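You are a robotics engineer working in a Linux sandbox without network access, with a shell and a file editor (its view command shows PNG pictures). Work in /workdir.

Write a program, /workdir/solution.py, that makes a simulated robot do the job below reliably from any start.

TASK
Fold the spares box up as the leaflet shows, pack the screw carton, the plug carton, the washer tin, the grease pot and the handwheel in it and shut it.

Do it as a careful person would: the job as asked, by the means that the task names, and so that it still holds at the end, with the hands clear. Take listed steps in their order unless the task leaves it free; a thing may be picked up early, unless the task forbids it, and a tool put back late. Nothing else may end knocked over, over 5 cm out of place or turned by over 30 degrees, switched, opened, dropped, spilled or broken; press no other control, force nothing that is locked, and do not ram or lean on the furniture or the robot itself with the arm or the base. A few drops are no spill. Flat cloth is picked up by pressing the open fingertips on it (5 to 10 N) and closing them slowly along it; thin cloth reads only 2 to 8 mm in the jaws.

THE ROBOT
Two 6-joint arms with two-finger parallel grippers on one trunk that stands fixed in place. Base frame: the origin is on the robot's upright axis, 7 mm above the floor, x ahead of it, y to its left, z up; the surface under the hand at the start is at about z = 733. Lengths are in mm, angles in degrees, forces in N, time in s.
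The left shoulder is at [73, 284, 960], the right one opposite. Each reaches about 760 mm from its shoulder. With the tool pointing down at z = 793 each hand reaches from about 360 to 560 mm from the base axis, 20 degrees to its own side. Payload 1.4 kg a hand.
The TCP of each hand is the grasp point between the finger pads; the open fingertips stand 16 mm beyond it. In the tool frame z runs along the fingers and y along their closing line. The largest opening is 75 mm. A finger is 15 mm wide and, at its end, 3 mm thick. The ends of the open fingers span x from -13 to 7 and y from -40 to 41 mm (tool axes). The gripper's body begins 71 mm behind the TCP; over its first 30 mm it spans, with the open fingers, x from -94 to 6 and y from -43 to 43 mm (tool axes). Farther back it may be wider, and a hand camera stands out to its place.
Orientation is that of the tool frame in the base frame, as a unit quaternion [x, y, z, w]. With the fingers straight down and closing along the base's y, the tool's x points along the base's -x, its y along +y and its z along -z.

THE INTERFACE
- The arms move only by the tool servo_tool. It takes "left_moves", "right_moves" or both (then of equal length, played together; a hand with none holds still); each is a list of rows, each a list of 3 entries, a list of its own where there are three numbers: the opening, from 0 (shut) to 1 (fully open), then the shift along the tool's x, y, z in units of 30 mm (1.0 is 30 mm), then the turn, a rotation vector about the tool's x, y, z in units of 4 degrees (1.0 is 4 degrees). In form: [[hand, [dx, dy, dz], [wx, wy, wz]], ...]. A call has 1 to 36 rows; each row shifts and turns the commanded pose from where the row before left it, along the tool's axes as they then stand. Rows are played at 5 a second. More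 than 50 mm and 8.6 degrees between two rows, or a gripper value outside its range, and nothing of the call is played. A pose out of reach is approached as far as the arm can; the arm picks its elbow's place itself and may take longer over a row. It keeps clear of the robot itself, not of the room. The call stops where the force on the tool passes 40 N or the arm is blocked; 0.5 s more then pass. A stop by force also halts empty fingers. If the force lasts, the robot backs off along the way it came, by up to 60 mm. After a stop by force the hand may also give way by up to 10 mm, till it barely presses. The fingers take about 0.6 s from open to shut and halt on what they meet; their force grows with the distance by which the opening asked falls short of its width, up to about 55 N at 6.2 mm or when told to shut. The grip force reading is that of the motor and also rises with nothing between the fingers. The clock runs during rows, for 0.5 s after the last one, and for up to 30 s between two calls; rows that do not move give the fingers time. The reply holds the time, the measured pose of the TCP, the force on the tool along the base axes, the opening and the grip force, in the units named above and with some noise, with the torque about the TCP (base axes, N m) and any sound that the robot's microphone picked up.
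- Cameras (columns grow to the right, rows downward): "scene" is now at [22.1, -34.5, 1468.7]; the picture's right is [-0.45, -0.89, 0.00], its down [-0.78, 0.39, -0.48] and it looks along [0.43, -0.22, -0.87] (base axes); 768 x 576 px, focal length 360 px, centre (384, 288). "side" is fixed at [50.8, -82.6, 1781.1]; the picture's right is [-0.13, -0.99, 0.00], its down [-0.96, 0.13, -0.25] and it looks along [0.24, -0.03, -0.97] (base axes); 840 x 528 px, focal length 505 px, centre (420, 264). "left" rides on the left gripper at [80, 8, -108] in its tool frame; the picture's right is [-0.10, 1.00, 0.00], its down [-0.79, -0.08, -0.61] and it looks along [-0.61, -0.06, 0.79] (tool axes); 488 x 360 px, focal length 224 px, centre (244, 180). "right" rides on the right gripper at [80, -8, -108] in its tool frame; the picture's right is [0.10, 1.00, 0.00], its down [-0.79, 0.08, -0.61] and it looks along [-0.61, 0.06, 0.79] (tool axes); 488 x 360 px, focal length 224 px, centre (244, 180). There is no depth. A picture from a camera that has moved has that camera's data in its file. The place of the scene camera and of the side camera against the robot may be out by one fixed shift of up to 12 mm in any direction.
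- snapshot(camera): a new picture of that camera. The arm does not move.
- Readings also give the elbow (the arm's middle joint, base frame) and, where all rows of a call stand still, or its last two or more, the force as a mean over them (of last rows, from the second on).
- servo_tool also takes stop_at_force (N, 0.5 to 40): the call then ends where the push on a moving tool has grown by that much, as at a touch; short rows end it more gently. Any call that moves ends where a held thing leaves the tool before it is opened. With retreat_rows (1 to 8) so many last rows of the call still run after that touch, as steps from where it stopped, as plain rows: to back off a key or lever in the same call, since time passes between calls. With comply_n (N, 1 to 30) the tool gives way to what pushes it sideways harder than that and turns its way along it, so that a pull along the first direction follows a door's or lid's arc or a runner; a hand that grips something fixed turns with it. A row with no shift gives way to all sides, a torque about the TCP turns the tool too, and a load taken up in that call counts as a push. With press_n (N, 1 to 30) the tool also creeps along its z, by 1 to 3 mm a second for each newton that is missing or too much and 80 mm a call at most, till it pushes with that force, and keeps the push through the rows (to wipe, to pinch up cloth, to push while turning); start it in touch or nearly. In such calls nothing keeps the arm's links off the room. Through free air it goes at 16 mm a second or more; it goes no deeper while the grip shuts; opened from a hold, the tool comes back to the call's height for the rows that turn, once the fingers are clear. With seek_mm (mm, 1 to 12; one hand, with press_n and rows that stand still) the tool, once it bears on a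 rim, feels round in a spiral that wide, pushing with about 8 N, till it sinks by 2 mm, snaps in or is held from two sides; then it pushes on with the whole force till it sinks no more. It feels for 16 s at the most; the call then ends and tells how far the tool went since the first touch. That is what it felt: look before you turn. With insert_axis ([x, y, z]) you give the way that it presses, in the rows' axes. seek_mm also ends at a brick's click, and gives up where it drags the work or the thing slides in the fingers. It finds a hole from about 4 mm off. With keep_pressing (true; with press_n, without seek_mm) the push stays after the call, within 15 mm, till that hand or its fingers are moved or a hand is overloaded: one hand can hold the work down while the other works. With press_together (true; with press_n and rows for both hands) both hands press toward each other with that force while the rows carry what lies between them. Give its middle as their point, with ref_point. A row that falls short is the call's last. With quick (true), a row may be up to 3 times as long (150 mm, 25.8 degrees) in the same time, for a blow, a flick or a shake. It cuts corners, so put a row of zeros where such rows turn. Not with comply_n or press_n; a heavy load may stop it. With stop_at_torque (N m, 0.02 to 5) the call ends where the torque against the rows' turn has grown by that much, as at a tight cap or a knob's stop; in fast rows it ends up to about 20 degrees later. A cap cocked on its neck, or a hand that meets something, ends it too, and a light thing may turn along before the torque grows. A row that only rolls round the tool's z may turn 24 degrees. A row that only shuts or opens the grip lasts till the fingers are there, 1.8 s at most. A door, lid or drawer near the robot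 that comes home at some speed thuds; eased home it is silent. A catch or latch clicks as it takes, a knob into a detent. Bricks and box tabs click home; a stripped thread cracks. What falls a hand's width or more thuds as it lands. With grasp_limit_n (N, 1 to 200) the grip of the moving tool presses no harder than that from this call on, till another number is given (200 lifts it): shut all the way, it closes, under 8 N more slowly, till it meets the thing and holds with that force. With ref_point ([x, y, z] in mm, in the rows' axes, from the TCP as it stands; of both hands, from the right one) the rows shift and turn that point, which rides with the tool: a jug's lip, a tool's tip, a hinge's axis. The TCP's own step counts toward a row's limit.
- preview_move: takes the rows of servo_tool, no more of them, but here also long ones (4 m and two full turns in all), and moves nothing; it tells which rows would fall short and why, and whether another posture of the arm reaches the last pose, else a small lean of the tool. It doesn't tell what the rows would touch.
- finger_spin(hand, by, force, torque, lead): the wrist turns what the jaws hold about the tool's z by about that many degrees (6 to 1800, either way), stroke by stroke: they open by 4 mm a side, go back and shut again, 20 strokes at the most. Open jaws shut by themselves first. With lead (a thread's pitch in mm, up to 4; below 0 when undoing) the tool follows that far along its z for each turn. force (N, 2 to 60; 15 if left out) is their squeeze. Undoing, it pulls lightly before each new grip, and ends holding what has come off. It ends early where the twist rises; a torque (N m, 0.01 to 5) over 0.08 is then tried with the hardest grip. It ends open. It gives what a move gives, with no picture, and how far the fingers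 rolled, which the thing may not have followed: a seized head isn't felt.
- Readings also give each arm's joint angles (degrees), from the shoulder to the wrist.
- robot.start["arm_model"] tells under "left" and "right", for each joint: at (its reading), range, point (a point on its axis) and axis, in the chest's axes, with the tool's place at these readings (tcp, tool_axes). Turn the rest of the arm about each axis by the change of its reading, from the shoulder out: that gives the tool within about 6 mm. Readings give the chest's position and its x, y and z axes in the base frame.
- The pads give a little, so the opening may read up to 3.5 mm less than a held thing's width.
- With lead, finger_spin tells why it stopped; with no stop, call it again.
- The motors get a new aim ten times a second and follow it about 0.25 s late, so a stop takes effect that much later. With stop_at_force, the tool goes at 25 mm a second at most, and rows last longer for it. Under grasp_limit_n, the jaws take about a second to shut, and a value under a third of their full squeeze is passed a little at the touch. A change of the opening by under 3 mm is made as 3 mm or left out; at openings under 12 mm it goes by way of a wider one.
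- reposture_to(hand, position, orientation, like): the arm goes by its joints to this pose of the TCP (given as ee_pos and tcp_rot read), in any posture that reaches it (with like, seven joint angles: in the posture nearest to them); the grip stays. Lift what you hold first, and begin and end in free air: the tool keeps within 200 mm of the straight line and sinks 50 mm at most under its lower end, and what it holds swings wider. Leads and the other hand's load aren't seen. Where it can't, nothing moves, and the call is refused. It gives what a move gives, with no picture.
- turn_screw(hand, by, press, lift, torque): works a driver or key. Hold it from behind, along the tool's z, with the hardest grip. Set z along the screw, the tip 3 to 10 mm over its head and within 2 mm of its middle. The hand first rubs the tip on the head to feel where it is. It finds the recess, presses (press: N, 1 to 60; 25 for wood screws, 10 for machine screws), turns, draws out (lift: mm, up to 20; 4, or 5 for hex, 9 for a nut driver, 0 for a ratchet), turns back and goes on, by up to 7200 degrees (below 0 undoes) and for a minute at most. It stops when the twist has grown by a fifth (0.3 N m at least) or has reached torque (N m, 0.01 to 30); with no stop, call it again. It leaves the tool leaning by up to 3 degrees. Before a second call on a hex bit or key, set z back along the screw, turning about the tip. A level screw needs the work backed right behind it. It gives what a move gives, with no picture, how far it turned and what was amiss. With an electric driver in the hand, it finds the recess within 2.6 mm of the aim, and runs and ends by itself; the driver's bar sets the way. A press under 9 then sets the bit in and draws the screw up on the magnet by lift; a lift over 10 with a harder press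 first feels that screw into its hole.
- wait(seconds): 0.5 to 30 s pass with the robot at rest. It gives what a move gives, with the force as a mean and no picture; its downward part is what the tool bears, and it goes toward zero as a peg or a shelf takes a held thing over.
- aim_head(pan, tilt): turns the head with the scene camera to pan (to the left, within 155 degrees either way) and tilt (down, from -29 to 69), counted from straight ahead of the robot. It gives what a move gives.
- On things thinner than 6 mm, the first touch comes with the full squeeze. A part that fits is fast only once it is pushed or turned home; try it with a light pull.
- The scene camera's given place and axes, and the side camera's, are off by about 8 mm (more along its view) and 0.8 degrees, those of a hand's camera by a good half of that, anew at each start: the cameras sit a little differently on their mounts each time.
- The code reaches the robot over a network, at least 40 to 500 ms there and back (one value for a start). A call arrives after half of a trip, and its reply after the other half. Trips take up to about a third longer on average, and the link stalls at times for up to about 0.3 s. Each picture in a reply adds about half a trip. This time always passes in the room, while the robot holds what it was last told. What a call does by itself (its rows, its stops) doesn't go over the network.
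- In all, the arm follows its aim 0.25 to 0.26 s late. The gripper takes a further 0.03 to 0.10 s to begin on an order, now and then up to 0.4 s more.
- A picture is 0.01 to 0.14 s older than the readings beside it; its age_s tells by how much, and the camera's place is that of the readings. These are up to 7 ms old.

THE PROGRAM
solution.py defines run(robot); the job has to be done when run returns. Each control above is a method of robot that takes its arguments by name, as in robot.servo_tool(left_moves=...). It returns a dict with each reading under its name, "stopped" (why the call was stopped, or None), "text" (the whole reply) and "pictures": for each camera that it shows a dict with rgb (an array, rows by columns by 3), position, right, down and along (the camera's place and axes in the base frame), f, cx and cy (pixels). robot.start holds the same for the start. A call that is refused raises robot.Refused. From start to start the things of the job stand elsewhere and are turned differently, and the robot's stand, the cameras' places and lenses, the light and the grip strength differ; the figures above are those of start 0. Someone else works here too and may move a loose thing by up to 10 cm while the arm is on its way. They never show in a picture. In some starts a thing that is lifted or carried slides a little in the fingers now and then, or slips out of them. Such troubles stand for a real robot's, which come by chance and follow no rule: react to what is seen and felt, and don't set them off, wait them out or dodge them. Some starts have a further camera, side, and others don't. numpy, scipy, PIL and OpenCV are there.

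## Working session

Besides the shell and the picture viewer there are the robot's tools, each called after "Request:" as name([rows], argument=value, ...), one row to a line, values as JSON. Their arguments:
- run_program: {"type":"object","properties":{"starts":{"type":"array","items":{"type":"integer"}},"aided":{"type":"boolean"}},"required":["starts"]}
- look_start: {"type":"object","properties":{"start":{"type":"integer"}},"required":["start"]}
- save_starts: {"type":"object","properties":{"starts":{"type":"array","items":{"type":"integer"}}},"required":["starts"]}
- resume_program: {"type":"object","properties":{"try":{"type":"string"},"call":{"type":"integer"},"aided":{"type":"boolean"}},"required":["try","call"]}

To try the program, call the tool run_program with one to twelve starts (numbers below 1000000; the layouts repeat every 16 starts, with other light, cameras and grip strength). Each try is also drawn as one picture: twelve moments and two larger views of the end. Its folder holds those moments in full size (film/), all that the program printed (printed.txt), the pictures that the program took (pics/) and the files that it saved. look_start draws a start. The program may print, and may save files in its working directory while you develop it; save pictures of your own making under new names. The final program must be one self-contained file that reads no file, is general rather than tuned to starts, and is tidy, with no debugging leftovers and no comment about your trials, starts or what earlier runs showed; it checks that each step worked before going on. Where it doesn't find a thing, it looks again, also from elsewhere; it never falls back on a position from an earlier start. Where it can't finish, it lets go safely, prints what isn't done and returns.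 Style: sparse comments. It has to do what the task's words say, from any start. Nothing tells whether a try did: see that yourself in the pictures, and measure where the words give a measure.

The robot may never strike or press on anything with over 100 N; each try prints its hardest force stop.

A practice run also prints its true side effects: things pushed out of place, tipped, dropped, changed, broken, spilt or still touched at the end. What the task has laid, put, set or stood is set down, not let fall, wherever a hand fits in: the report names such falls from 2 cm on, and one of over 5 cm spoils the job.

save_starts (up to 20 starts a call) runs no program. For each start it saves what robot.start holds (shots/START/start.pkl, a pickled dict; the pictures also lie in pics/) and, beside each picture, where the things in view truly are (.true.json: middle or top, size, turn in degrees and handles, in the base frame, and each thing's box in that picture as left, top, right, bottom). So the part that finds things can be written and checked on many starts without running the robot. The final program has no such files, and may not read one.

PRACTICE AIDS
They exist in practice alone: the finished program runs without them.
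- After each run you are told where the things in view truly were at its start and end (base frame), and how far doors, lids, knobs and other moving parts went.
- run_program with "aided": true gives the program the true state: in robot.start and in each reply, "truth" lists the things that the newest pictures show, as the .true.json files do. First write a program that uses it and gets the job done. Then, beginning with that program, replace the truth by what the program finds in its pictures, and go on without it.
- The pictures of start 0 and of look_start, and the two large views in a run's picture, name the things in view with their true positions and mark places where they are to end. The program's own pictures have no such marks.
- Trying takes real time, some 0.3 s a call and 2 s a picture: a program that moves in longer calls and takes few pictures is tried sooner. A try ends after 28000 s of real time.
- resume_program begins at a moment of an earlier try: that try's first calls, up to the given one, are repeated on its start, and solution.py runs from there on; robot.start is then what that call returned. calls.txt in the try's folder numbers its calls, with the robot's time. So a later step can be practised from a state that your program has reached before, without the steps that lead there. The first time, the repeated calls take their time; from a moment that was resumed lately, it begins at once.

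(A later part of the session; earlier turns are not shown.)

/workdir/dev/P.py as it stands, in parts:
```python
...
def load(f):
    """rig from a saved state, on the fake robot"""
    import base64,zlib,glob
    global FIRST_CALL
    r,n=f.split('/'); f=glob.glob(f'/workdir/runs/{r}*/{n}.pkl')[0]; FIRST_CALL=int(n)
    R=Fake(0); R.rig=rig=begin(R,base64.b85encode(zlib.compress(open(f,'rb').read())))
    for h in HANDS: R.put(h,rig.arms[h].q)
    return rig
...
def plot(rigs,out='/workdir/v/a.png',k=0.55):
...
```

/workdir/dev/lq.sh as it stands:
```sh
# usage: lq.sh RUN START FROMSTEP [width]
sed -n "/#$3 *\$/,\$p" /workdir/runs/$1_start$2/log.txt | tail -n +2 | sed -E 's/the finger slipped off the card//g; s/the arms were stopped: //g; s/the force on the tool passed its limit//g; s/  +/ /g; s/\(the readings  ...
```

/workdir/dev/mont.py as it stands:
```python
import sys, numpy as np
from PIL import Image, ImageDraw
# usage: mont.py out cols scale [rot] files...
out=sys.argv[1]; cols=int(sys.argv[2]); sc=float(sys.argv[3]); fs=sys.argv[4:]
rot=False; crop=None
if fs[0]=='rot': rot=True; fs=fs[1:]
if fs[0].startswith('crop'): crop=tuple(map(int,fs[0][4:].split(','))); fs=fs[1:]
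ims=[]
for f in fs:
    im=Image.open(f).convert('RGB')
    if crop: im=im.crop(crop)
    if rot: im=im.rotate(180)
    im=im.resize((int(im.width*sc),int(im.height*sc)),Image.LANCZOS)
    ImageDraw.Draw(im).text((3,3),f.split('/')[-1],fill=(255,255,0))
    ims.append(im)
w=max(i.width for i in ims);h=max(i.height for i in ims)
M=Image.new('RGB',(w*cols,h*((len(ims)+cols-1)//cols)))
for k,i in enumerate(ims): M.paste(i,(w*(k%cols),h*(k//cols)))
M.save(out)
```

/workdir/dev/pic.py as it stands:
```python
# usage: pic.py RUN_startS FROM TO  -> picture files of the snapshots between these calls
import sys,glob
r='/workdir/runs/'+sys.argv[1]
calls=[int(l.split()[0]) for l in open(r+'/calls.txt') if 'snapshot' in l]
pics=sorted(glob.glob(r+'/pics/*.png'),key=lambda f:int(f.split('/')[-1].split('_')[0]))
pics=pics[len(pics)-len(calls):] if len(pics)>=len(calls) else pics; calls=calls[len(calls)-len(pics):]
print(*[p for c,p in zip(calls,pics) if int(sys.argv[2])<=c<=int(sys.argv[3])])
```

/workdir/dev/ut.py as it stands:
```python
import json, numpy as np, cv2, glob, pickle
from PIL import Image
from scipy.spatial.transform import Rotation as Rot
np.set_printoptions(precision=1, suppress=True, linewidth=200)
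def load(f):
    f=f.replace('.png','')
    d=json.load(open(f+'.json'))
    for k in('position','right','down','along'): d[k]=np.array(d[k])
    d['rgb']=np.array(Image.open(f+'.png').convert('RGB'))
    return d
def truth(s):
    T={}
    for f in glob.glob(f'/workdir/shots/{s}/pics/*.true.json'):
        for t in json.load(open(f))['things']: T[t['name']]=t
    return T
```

View /workdir/v/a.png

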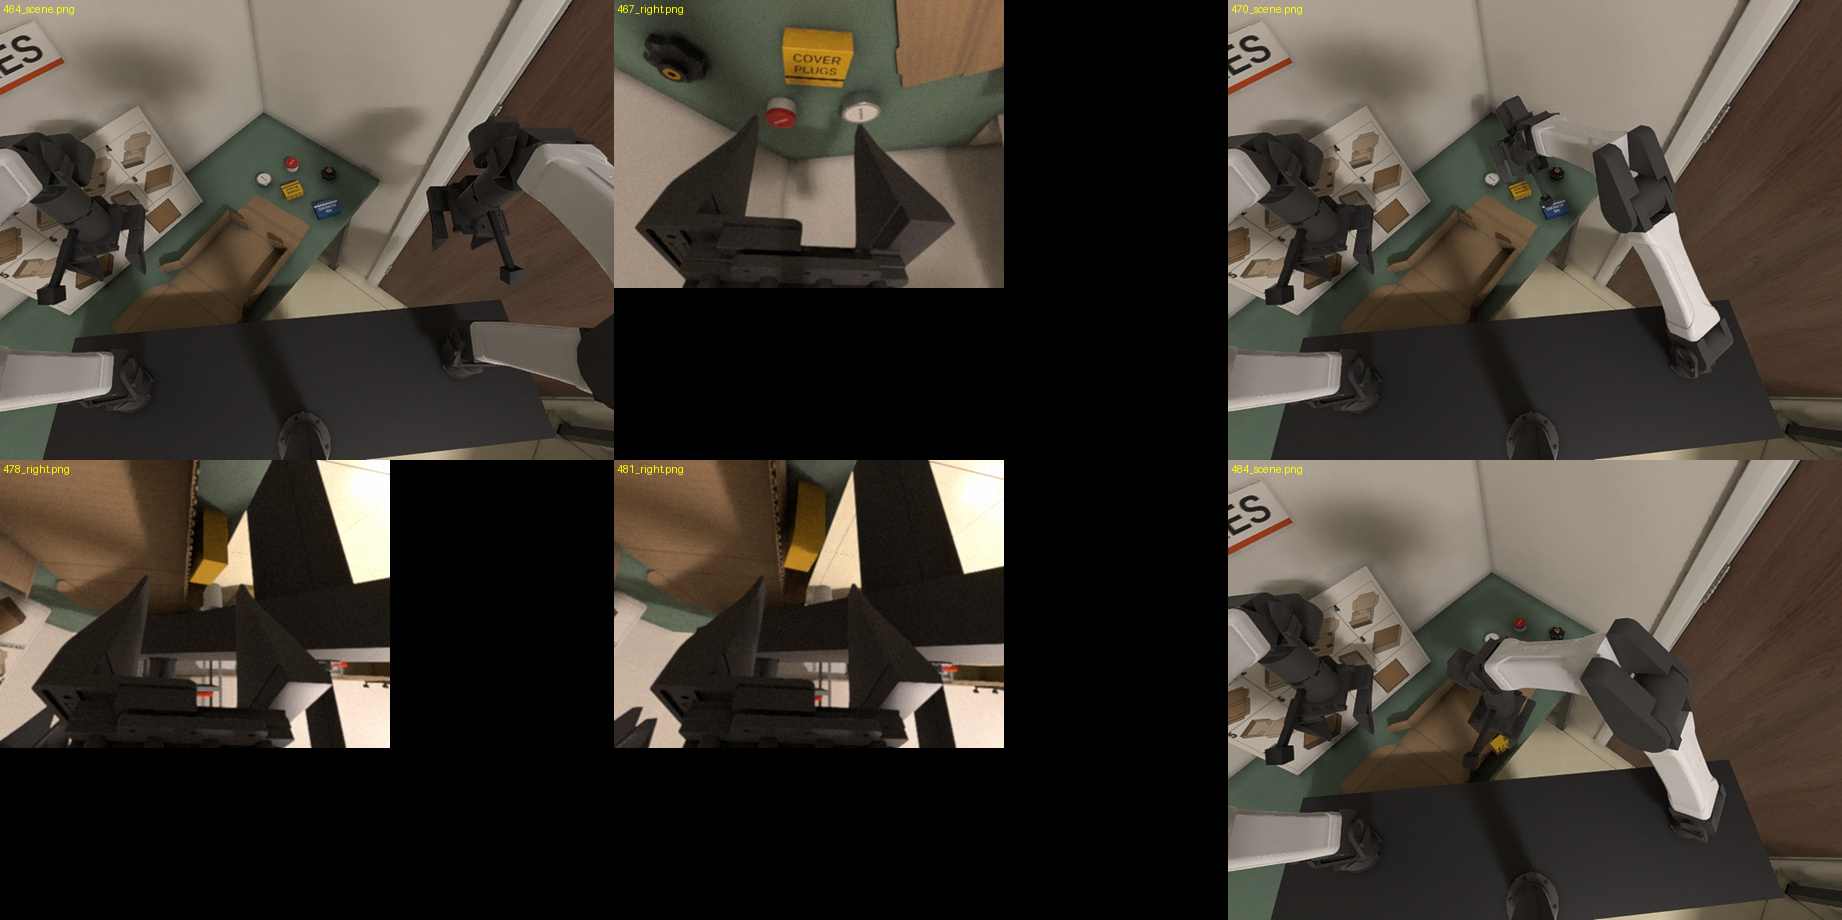

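```bash
cd /workdir/dev; python3 pic.py 144_start29 612 640; awk '$1>590 && $1<660' ../runs/144_start29/spots.txt | grep ' h '; python3 mont.py ../v/a.png 3 0.7 $(python3 pic.py 144_start29 612 640 | cut -d' ' -f1-9)
```

```text
/workdir/runs/144_start29/pics/648_right.png /workdir/runs/144_start29/pics/651_right.png /workdir/runs/144_start29/pics/654_scene.png /workdir/runs/144_start29/pics/662_right.png /workdir/runs/144_start29/pics/665_scene.png /workdir/runs/144_start29/pics/668_scene.png /workdir/runs/144_start29/pics/670_left.png /workdir/runs/144_start29/pics/675_scene.png
615 h right 0.0 1.0 216 61 446.0 -146.0
629 h scene 1.0 0.0 844 60 434.0 -116.0
647 h scene -130.0 229.0 752 76 356.0 -204.0
658 h scene 161.0 119.0 901 54 356.0 -204.0
```

View /workdir/v/a.png

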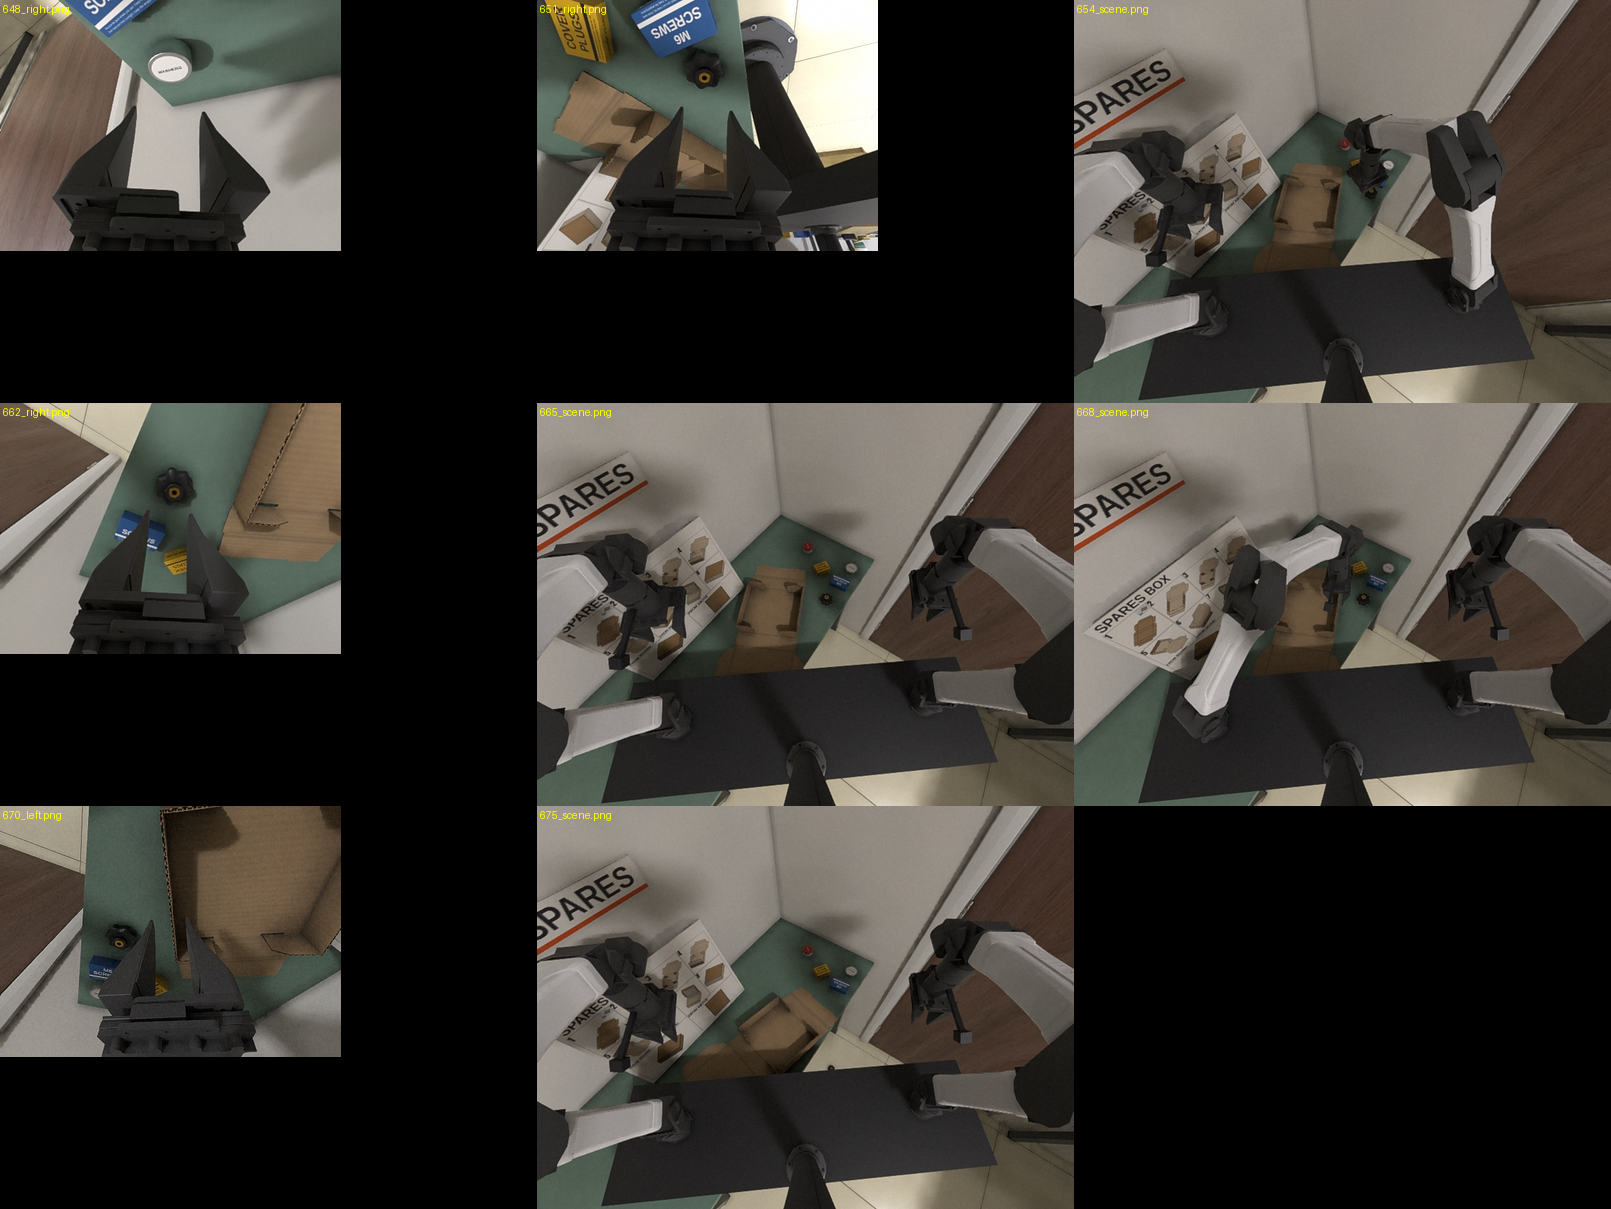

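```bash
cd /workdir/dev; cat dall.sh; cat P.py; cat $(grep -o '[a-z]*\.py' dall.sh | head -1); for s in ../runs/144_*; do echo -n "$(basename $s): "; grep -o 'aside [a-z]*' $s/log.txt | wc -l; done
```

```text
cd /workdir/dev; export OMP_NUM_THREADS=1 OPENBLAS_NUM_THREADS=1
echo "$@" | tr ' ' '\n' | xargs -P2 -I{} sh -c 'python3 dry.py {} > /tmp/dry{}.txt 2>&1'
for n in "$@"; do sed -E 's/peak[0-9]+,-?[0-9]N //g; s/\([-0-9, ]+\) //g; s/slid . 0 0 //g; s/slid . 0 /hop/g; s/7[45]\.[0-9] //g; s/#[0-9]+ //; s/^[0-9]+s //; s/place [-0-9inf]+->[-0-9]+ />/; s/plan(-[0-9]+) (.) +[-0-9,]* /\1\2 /g; s/FAILED the hands cannot get at the box//; s/(screw|plug|washer|grease) //g; s/\[.*\]//' /tmp/dry$n.txt | tr '\n' ' ' | cut -c1-520; echo; done
import sys,pickle,time,os
sys.dont_write_bytecode=True
for _f in ('a_kin','b_box','c_rig','d_see','e_plan','f_fold','g_pack','h_lid','i_run','x_practice'): exec(compile(open(f'/workdir/src/{_f}.py').read(),f'/workdir/src/{_f}.py','exec'))
from ut import truth
class Fake:
    class Refused(Exception): pass
    def __init__(s,n):
        s.start=pickle.load(open(f'/workdir/shots/{n}/start.pkl','rb')); s.r={k:v for k,v in s.start.items() if k!='arm_model'}; s.r['text']=''; s.rows=0
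    def put(s,h,q): p,R=frames(h,q)[2:]; s.r[h+'_ee_pos']=p;s.r[h+'_tcp_rot']=Rot.from_matrix(R).as_quat()
    def servo_tool(s,**k):
        s.rows+=len(k.get('left_moves') or k['right_moves'])+3
        for h in HANDS: s.put(h,s.rig.arms[h].aim)
        return s.r
    def __getattr__(s,n): return lambda **k:s.r
def scene(n):
    """rig for a layout, in the true frame"""
    R=Fake(n); R.rig=rig=Rig(Spy(R)); T=truth(n); b=T['spares box']; z=b['foot_top_z'][0]; rig.box=Box([*b['centre'][:2],z],b['yaw'])
    v=View('scene',R.start['pictures']['scene']); rig.bench,rig.walls=find_room(v,v.lens(np.zeros(7)),z)
    m,A,h=rig.walls[2]; B=rig.bench[0][1]
    u=(np.array(T['leaflet']['centre'])@B)[1] if 'leaflet' in T else (rig.bench[0][0]@B)[1]-rig.bench[0][2][1]+570
    rig.walls[2]=(m+B[:,1]*(u-m@B[:,1]),A,h)
    for a in rig.arms.values(): a.doubt=0
    for k,s in spares().items():
        if k in T: s.foot,s.yaw=np.r_[T[k]['centre'][:2],z],T[k]['yaw']; rig.spares[k]=s
    rig.B=B; rig.byaw=bearing(B[:,0]); rig.wall=(rig.bench[0][0]@B)[0]+rig.bench[0][2][0]
    return rig
def blind():
    global FLEX,LOUD,save,deliver,log_end
    FLEX=FLEX*0; LOUD=True; save=lambda rig,tag:log(tag); log_end=lambda *a:0
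    Eyes.confirm=Eyes.track=Eyes.gauge=Eyes.count_spares=lambda *a,**k:0
    Eyes.inspect=lambda e,s:e.rig.park(*HANDS)
    def deliver(rig,name,goals):
        sp=rig.spares[name]
        for i in range(5):
            t=transfers(rig,name,goals)
            if t: sp.foot=sp.foot+t[0].steps[2].p-t[0].way.p; sp.yaw=rig.box.yaw+90; log(round(float(t[0].merit))); return
            d=draws(rig,name); log('draw')
            if not d: break
            sp.foot=sp.foot+d[0].steps[2].p-d[0].way.p
        log('CANNOT PACK'); sp.foot=goals[0]
def load(f):
    """rig from a saved state, on the fake robot"""
    import base64,zlib,glob
    global FIRST_CALL
    r,n=f.split('/'); f=glob.glob(f'/workdir/runs/{r}*/{n}.pkl')[0]; FIRST_CALL=int(n)
    R=Fake(0); R.rig=rig=begin(R,base64.b85encode(zlib.compress(open(f,'rb').read())))
    for h in HANDS: R.put(h,rig.arms[h].q)
    return rig
def keep(rig,n,k): pickle.dump((rig.box.centre,rig.box.yaw,rig.box.angles,{a:(s.foot,s.yaw) for a,s in rig.spares.items()},rig.packed),open(f'/workdir/dev/st/{n}_{k}.pkl','wb'))
def at(n,k):
    rig=scene(n); c,y,a,S,rig.packed=pickle.load(open(f'/workdir/dev/st/{n}_{k}.pkl','rb')); rig.box=Box(c,y,a)
    rig.spares={name:s for name,s in rig.spares.items() if name in S}
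    for name,s in rig.spares.items(): s.foot,s.yaw=S[name]
    rig.park(*HANDS); return rig
def plot(rigs,out='/workdir/v/a.png',k=0.55):
    ims=[]
    for rig in rigs:
        im=np.full((int(750*k),int(1000*k),3),255,np.uint8); px=lambda p:np.int32(np.c_[(450-p[:,1])*k,(850-p[:,0])*k])
        for m,A,h in rig.bench+rig.walls[2:]+TRUNK: cv2.polylines(im,[px(m+(np.array([(-1,-1,-1),(1,-1,-1),(1,1,-1),(-1,1,-1)])*h)@A.T)],True,(0,128,0))
        for n in PANELS: cv2.polylines(im,[px(rig.box.outline(n))],True,(0,90,160))
        for n,s in rig.spares.items(): cv2.polylines(im,[px(s.foot+s.outline(s.yaw))],True,(200,0,0)); cv2.putText(im,n[0],tuple(map(int,px(s.foot[None])[0]+(-4,4))),0,0.4,(0,0,0))
        ims.append(im)
    ims+=[ims[0]*0]*(-len(ims)%min(3,len(ims))); cv2.imwrite(out,np.vstack([np.hstack(ims[i:i+3]) for i in range(0,len(ims),3)]))
import P,sys
P.blind()
a,b=int(P.os.environ.get("FROM",0)),int(P.os.environ.get("TO",14))
for n in map(int,sys.argv[1:]):
    rig=P.at(n,a) if a else P.scene(n); print(f'== {n}',end='')
    try:
        for k in range(a,b): P.keep(rig,n,k); _,f,*args=P.JOB[k+1]; f(rig,*args)
        P.keep(rig,n,b)
    except P.Failed as e: print('ERR',e)
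144_start17: 2
144_start18: 0
144_start19: 0
144_start20: 3
144_start22: 0
144_start23: 1
144_start24: 7
144_start25: 10
144_start26: 2
144_start28: 0
144_start29: 8
144_start30: 3
```

```bash
cd /workdir/dev; sh lq.sh 144 26 7 2500 | head -1 | cut -c600-; for s in 17 18 19 20 22 25 28; do echo == $s; sh lq.sh 144 $s 7 900 | head -1; done
```

```text
 is not to be seen LOST 0 0.37 | screw carton unseen lookl 90 lookl 5 held draw 55.0 lookl 1 held draw 54.0 lookl 1 held draw 71.0 lookr 0 held lift 4.0 | plug carton lookl 2 Dl held draw 237.0 lookr 5 held lift 7.0 #8 
== 17
<p@584> place -150->-30 360,60,50 slid l 5 5 plan-27 r | plug carton lookr 1 held lift 3.0 | screw carton lookl 16 held lift 9.0 | washer tin lookr 1 held lift 6.0 | grease pot lookr 5 held lift 6.0 | handwheel lookr 2 held draw 332.0 lookr 1 unseen held lift 93.0 unseen lookl 95 unseen lookl 161 unseen lookl 175 FAILED the handwheel could not be moved | handwheel unseen lookl 229 unseen lookl 28 unseen lookl 48 unseen lookl 144 unseen lookr 5 unseen lookr 8 unseen lookr 21 unseen lookr 39 unseen lookr 64 unseen FAILED the handwheel is not to be seen #8 
== 18
<p@664> place -150->-31 380,40,-5 slid l 3 3 plan-28 r | grease pot lookl 2 held lift 4.0 | plug carton lookr 1 held lift 5.0 | screw carton lookr 2 held lift 5.0 | washer tin lookr 1 held lift 4.0 | handwheel lookr 2 unseen held lift 34.0 unseen lookl 1 unseen lookl 1 unseen lookl 1 unseen lookl 0 unseen lookl 1 unseen lookl 1 unseen lookl 0 unseen lookl 1 unseen lookl 1 unseen lookl 1 unseen lookl 1 unseen lookl 1 unseen lookl 0 unseen lookl 0 unseen lookl 0 unseen lookl 0 unseen lookl 0 unseen lookl 1 unseen lookl 1 unseen lookl 0 unseen lookl 0 unseen lookl 0 FAILED the handwheel could not be moved #8 
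== 19
<p@573> place -150->-31 340,40,53 slid l 1 1 plan-27 r | screw carton lookr 2 held lift 3.0 | plug carton lookr 2 held lift 6.0 | grease pot lookr 1 held lift 9.0 | handwheel lookl 6 held lift 33.0 unseen lookr 70 unseen lookr 1 unseen lookr 1 unseen lookr 0 unseen lookr 1 unseen lookr 1 unseen lookr 1 unseen lookr 1 unseen lookr 1 unseen lookr 1 Dr unseen lookr 0 unseen lookr 1 unseen lookr 2 unseen lookr 0 unseen lookr 2 unseen lookr 0 unseen lookr 0 unseen lookr 1 unseen lookr 1 unseen lookr 1 unseen lookr 0 unseen lookr 0 FAILED the handwheel could not be moved | washer tin lookr 1 held draw 304.0 lookr 2 held lift 3.0 #8 
== 20
<p@630> place -150->-30 340,100,71 slid l 7 7 plan-28 r | plug carton lookl 2 held lift 5.0 | screw carton lookr 1 held lift 8.0 | handwheel lookr 3 unseen LOST lift 435.0 lookr 4 held lift 3.0 | grease pot lookr 3 held lift 1.0 | washer tin lookr 2 held draw 313.0 lookl 4 held lift 6.0 #8 
== 22
<p@607> place -150->-31 380,0,34 slid l 3 3 plan-28 r | screw carton lookr 2 held lift 5.0 | plug carton lookr 2 held lift 1.0 | washer tin lookr 2 held lift 5.0 | grease pot lookr 2 held lift 4.0 | handwheel unseen lookr 0 unseen lookr 0 unseen lookr 0 unseen lookr 0 unseen lookr 1 unseen lookr 1 unseen lookr 1 unseen lookr 1 unseen lookr 0 unseen lookr 1 unseen lookr 1 unseen lookr 0 unseen lookr 0 Dr unseen lookr 1 unseen lookr 1 unseen lookr 0 unseen lookr 0 lookr 1 held draw 312.0 lookr 6 held lift 5.0 #8 
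== 25
<p@792> plan-31 r | screw carton lookl 4 held lift 7.0 | washer tin lookr 0 held lift 6.0 | plug carton lookl 3 held lift 5.0 | handwheel lookr 1 held draw 284.0 lookr 1 held lift 3.0 | grease pot unseen lookl 27 lookl 6 held lift 6.0 #8 
== 28
<p@558> plan-38 r | screw carton lookr 2 held lift 5.0 | washer tin lookr 2 held lift 6.0 | grease pot lookr 3 held lift 6.0 | handwheel lookr 3 held draw 305.0 lookr 3 held lift 5.0 | plug carton lookr 7 held draw 284.0 lookr 2 held lift 8.0 #8 
```

```bash
cd /workdir/dev; for s in 17 18 19 22 30; do echo == $s; a=$(grep -o '<p@[0-9]*' ../runs/144_start$s/log.txt | cut -d@ -f2); awk -v a=$a '$1>a && $2=="h"' ../runs/144_start$s/spots.txt | head -7 | tr '\n' ';'; echo; done
```

```text
== 17
586 h scene 0.0 -1.0 1019 47 712.0 -34.0;657 h right -0.0 1.0 291 33 712.0 -34.0;666 h right -3.0 2.0 171 30 605.0 -70.0;669 h right -4.0 2.0 206 48 605.0 -70.0;686 h right -46.0 -86.0 338 46 285.0 46.0;690 h left 107.0 46.0 246 49 285.0 46.0;696 h right 62.0 -177.0 292 35 285.0 46.0;
== 18
666 h scene -1.0 2.0 920 54 556.0 -113.0;737 h right -1.0 0.0 203 56 556.0 -113.0;751 h scene 9.0 31.0 809 67 327.0 88.0;754 h left -0.0 1.0 245 61 327.0 88.0;757 h scene 10.0 32.0 810 67 327.0 88.0;760 h left -0.0 1.0 245 61 327.0 88.0;763 h scene 8.0 31.0 809 67 327.0 88.0;
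== 19
575 h scene 1.0 -1.0 937 53 598.0 23.0;631 h left -6.0 -1.0 199 49 598.0 23.0;642 h left 13.0 24.0 210 44 274.0 18.0;646 h right -0.0 0.0 225 58 274.0 18.0;649 h scene -41.0 26.0 770 75 274.0 18.0;652 h right 0.0 -1.0 231 65 274.0 18.0;655 h scene -40.0 25.0 770 75 274.0 18.0;
== 22
609 h scene -5.0 -2.0 1006 47 718.0 -99.0;682 h scene -4.0 -1.0 1006 47 718.0 -99.0;688 h scene -5.0 -1.0 1006 47 718.0 -99.0;694 h scene -5.0 -1.0 1006 47 718.0 -99.0;700 h scene -4.0 -1.0 1006 47 718.0 -99.0;706 h scene -4.0 -1.0 1007 47 718.0 -99.0;712 h scene -5.0 -1.0 1006 47 718.0 -99.0;
== 30
634 h scene -1.0 1.0 977 49 654.0 -129.0;712 h right -1.0 1.0 239 41 654.0 -129.0;721 h right -4.0 1.0 180 38 553.0 -186.0;724 h right 1.0 1.0 220 55 553.0 -186.0;735 h right 19.0 -28.0 221 51 435.0 50.0;739 h left 19.0 -39.0 239 59 435.0 50.0;742 h scene 43.0 -172.0 846 60 435.0 50.0;
```

```bash
cd /workdir/dev; python3 mont.py ../v/a.png 3 0.9 $(python3 pic.py 144_start17 678 681| cut -d' ' -f1) $(python3 pic.py 144_start18 746 749| cut -d' ' -f1) $(python3 pic.py 144_start19 642 642) $(python3 pic.py 144_start22 677 680| cut -d' ' -f1) $(python3 pic.py 144_start30 735 735) $(python3 pic.py 144_start30 739 739)
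```

```text
(no output)
```

View /workdir/v/a.png

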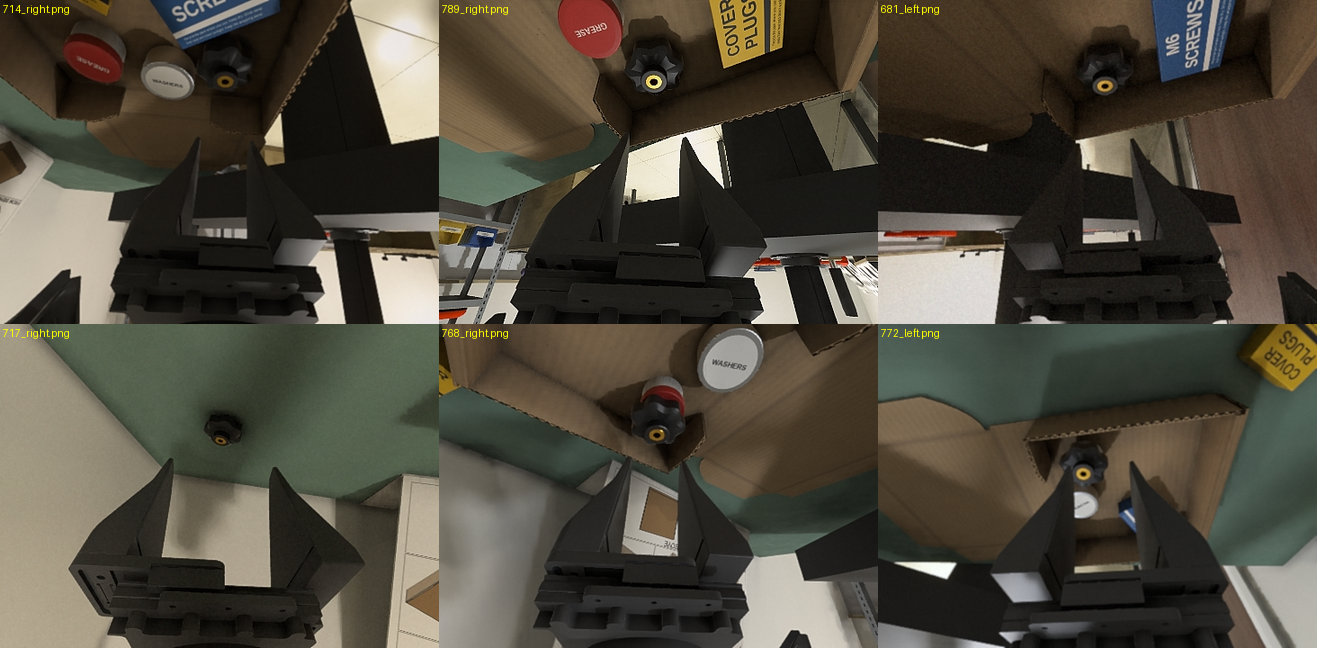

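```bash
cd /workdir/dev; grep -o '| plug carton.*FAILED the box' ../runs/144_start30/log.txt | head -1| cut -c1-100; awk '$1>680 && $1<712' ../runs/144_start30/spots.txt; python3 mont.py ../v/a.png 3 0.75 $(python3 pic.py 144_start30 686 708)
```

```text
| plug carton lookr 2 held draw 176.0 lookr 2 FAILED the box
686 sc right 1.0 -0.0 213 68 389.0 -22.0
689 pc right -2.0 -1.0 263 36 588.0 92.0
698 pc right 1.0 -58.0 170 32 617.0 -16.0
701 pc right -6.0 -56.0 234 40 617.0 -16.0
709 pc scene -2.0 3.0 945 51 617.0 -16.0
```

View /workdir/v/a.png

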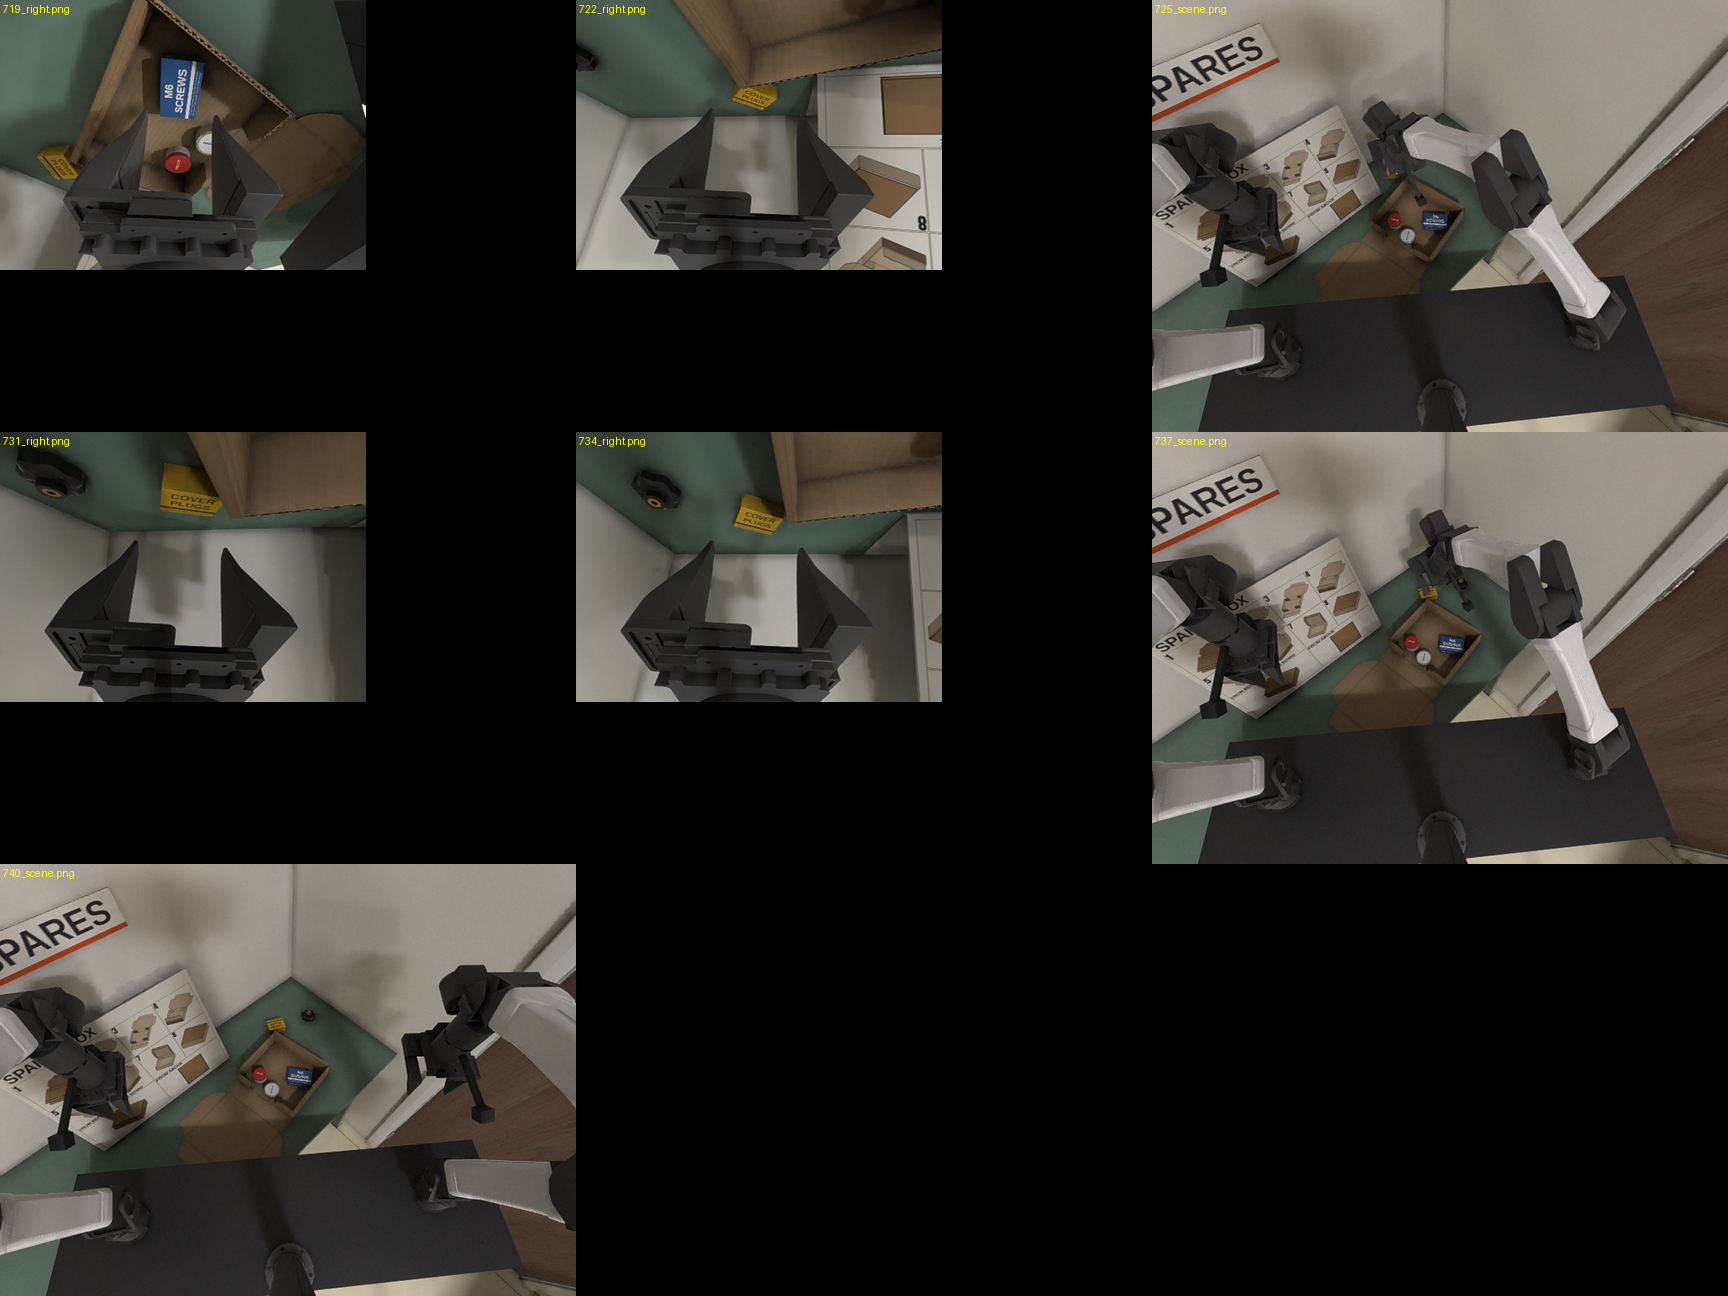

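```bash
cd /workdir/dev; cat ../src/b_box.py | sed -n 40,102p; grep -n "def block_gaps" -A12 ../src/a_kin.py; grep -n "^TRUNK" -A3 ../src/a_kin.py; python3 - <<E
from P import *
plot([load(f) for f in ('144_start23/428','144_start29/535','144_start24/195','144_start24/333','144_start29/349','144_start26/733')])
E
```

```text
def borne_by(names):
    """These panels and all that hang on them."""
    names = set(names)
    for name, (parent, *_) in PANELS.items():
        if parent in names:
            names.add(name)
    return names


class Box:
    """The place of the box and the angles of its creases. Its x points to the right side, its y to the back."""

    def __init__(self, centre, yaw, angles=None):
        self.centre, self.yaw, self.axes = np.array(centre, float), yaw, rot(Z, yaw)
        self.angles, self.poses = dict(angles or dict.fromkeys(PANELS, 0.0)), {"base": (self.centre, self.axes)}

    def moved(self, centre, yaw):
        return Box(centre, yaw, self.angles)

    def folded(self, angles):
        return Box(self.centre, self.yaw, {**self.angles, **angles})

    def at(self, x, y, z):
        return self.centre + self.axes @ (x, y, z)

    def distance(self, other):
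        return np.linalg.norm(np.r_[(other.centre - self.centre)[:2], 2.5 * (other.yaw - self.yaw)])

    def holds(self, p):
        return np.abs((p - self.centre) @ self.axes[:, :2]).max() < 95

    def pose(self, name):
        """Shift and turn that take a panel from the flat drawing to where it is."""
        if name not in self.poses:
            parent, pivot, way, _ = PANELS[name]
            o, M = self.pose(parent)
            turn = rot(heading(way - 90), self.angles[name])
            self.poses[name] = o + M @ (pivot - turn @ pivot), M @ turn
        return self.poses[name]

    def crease(self, name):
        """A crease's middle and axes: x out of the parent panel, y along the crease, z to the inside of the box."""
        parent, pivot, way, _ = PANELS[name]
        o, M = self.pose(parent)
        return o + M @ pivot, M @ rot(Z, way)

    def outline(self, name):
        o, M = self.pose(name)
        return o + PANELS[name][3] @ M.T

    def blocks(self, without=()):
        return [block(*self.pose(name), flat.min(0) - Z * CARD / 2, flat.max(0) + Z * CARD / 2)
                for name, (_, _, _, flat) in PANELS.items() if name not in without]

    def hides(self, eye, points):
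        hidden = np.zeros(len(points), bool)
        for middle, axes, half in self.blocks():
            a, b = (eye - middle) @ axes, (points - middle) @ axes
            crossing = a + (b - a) * a[2] / (a[2] - b[:, 2:] + 1e-9)
            hidden |= (a[2] * b[:, 2] < 0) & (np.abs(b[:, 2]) > 0.5) & (np.abs(crossing) < half).all(1)
        return hidden
141:def block_gaps(centres, radii, blocks):
142-    """Each ball's gap to the nearest block, as far as it is under 80."""
143-    radii = np.broadcast_to(radii, centres.shape[:-1])
144-    gaps, heights = np.full(radii.shape, 80.0), centres[..., 2] - radii
145-    for middle, axes, half in blocks:
146-        near = heights - gaps < middle[2] + np.abs(axes[2]) @ half
147-        d = np.abs((centres[near] - middle) @ axes) - half
148-        out = np.maximum(d, 0)
149-        deep = np.maximum(np.maximum(d[:, 0], d[:, 1]), d[:, 2])
150-        gaps[near] = np.minimum(gaps[near], np.sqrt(np.einsum("ni,ni->n", out, out)) + np.minimum(deep, 0) - radii[near])
151-    return gaps
152-
153-
161:TRUNK = [block(0 * Z, np.eye(3), low, high) for low, high in (
162-    ((-65, -410, 792), (164, 410, 856)), ((-70, -45, 0), (45, 45, 1500)),
163-    ((-20, 225, 850), (125, 375, 1050)), ((-20, -225, 850), (125, -375, 1050)))]
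```

View /workdir/v/a.png

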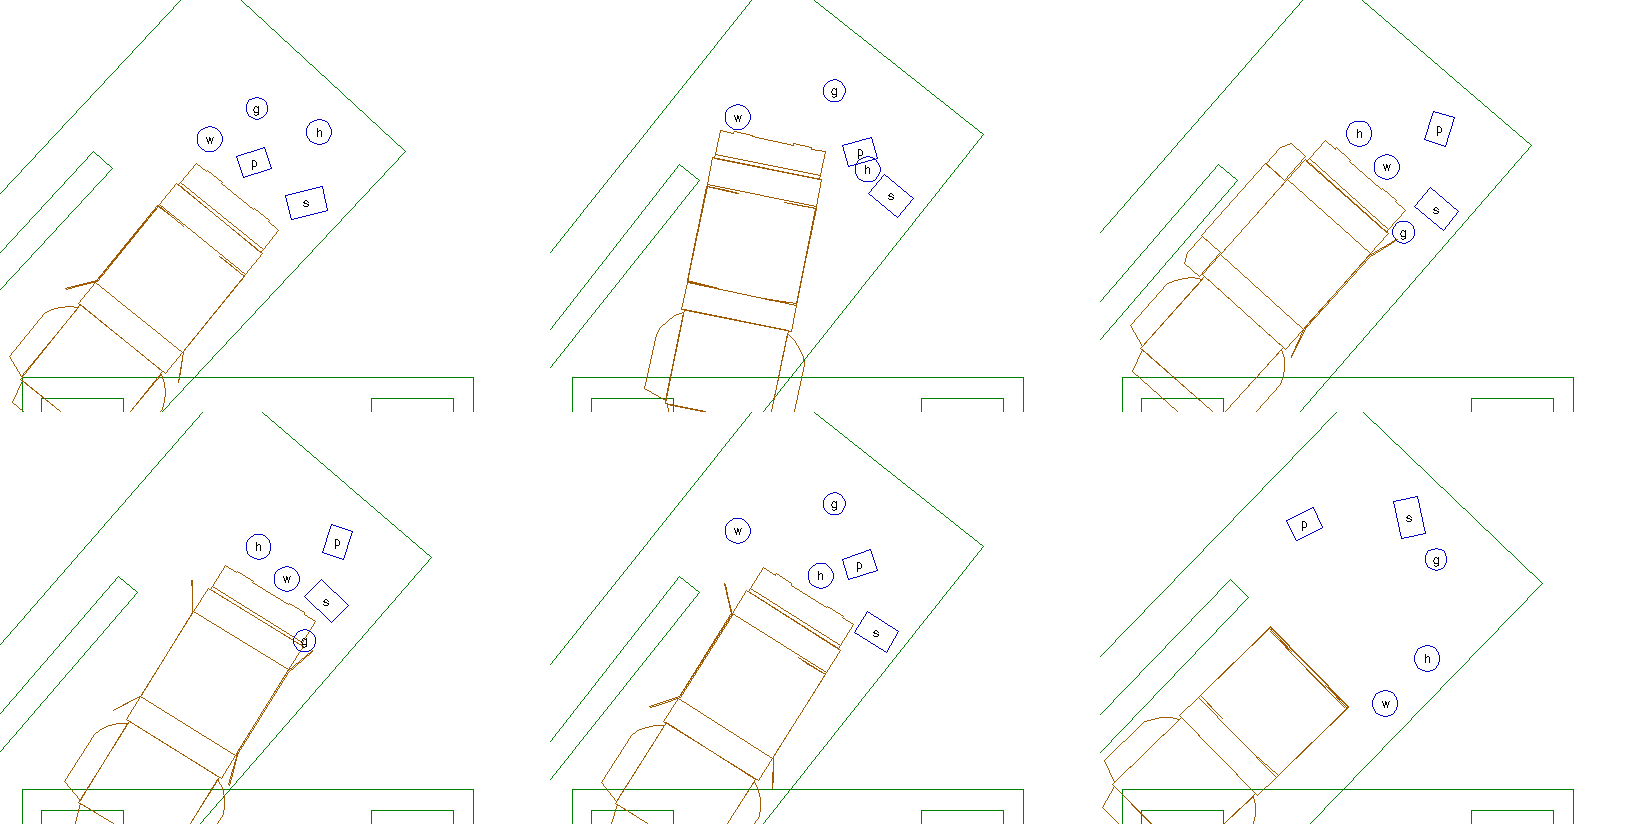

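```bash
cd /workdir/dev; awk '$1>755 && $1<960 && $2=="h"' ../runs/144_start26/spots.txt | tr '\n' ';'; sed -n 760,770p ../runs/144_start26/calls.txt | tr '\n' ';'; python3 mont.py ../v/a.png 3 0.7 $(python3 pic.py 144_start26 760 778|cut -d' ' -f1-3)  $(python3 pic.py 144_start26 888 906|cut -d' ' -f1-5) $(python3 pic.py 144_start26 1064 1066|cut -d' ' -f1)
```

```text
764 h right -2.0 1.0 223 68 403.0 -148.0;776 h scene 0.0 3.0 831 61 404.0 -148.0;878 h right -1.0 -1.0 224 68 404.0 -148.0;892 h scene 75.0 -68.0 787 68 265.0 -7.0;895 h right 50.0 34.0 295 42 265.0 -7.0;898 h scene 76.0 -69.0 787 67 265.0 -7.0;901 h right 50.0 36.0 297 42 265.0 -7.0;904 h scene 76.0 -69.0 787 67 265.0 -7.0;907 h right 49.0 35.0 293 42 265.0 -7.0;910 h scene 76.0 -69.0 787 67 265.0 -7.0;913 h right -62.0 -77.0 219 65 265.0 -7.0;760 1602.3 s snapshot;761 1605.6 s servo_tool;762 1609.3 s servo_tool;763 1610.6 s wait;764 1610.9 s snapshot;765 1612.4 s servo_tool;766 1613.7 s wait;767 1614.0 s snapshot;768 1617.0 s servo_tool;769 1619.3 s servo_tool;770 1621.5 s servo_tool;
```

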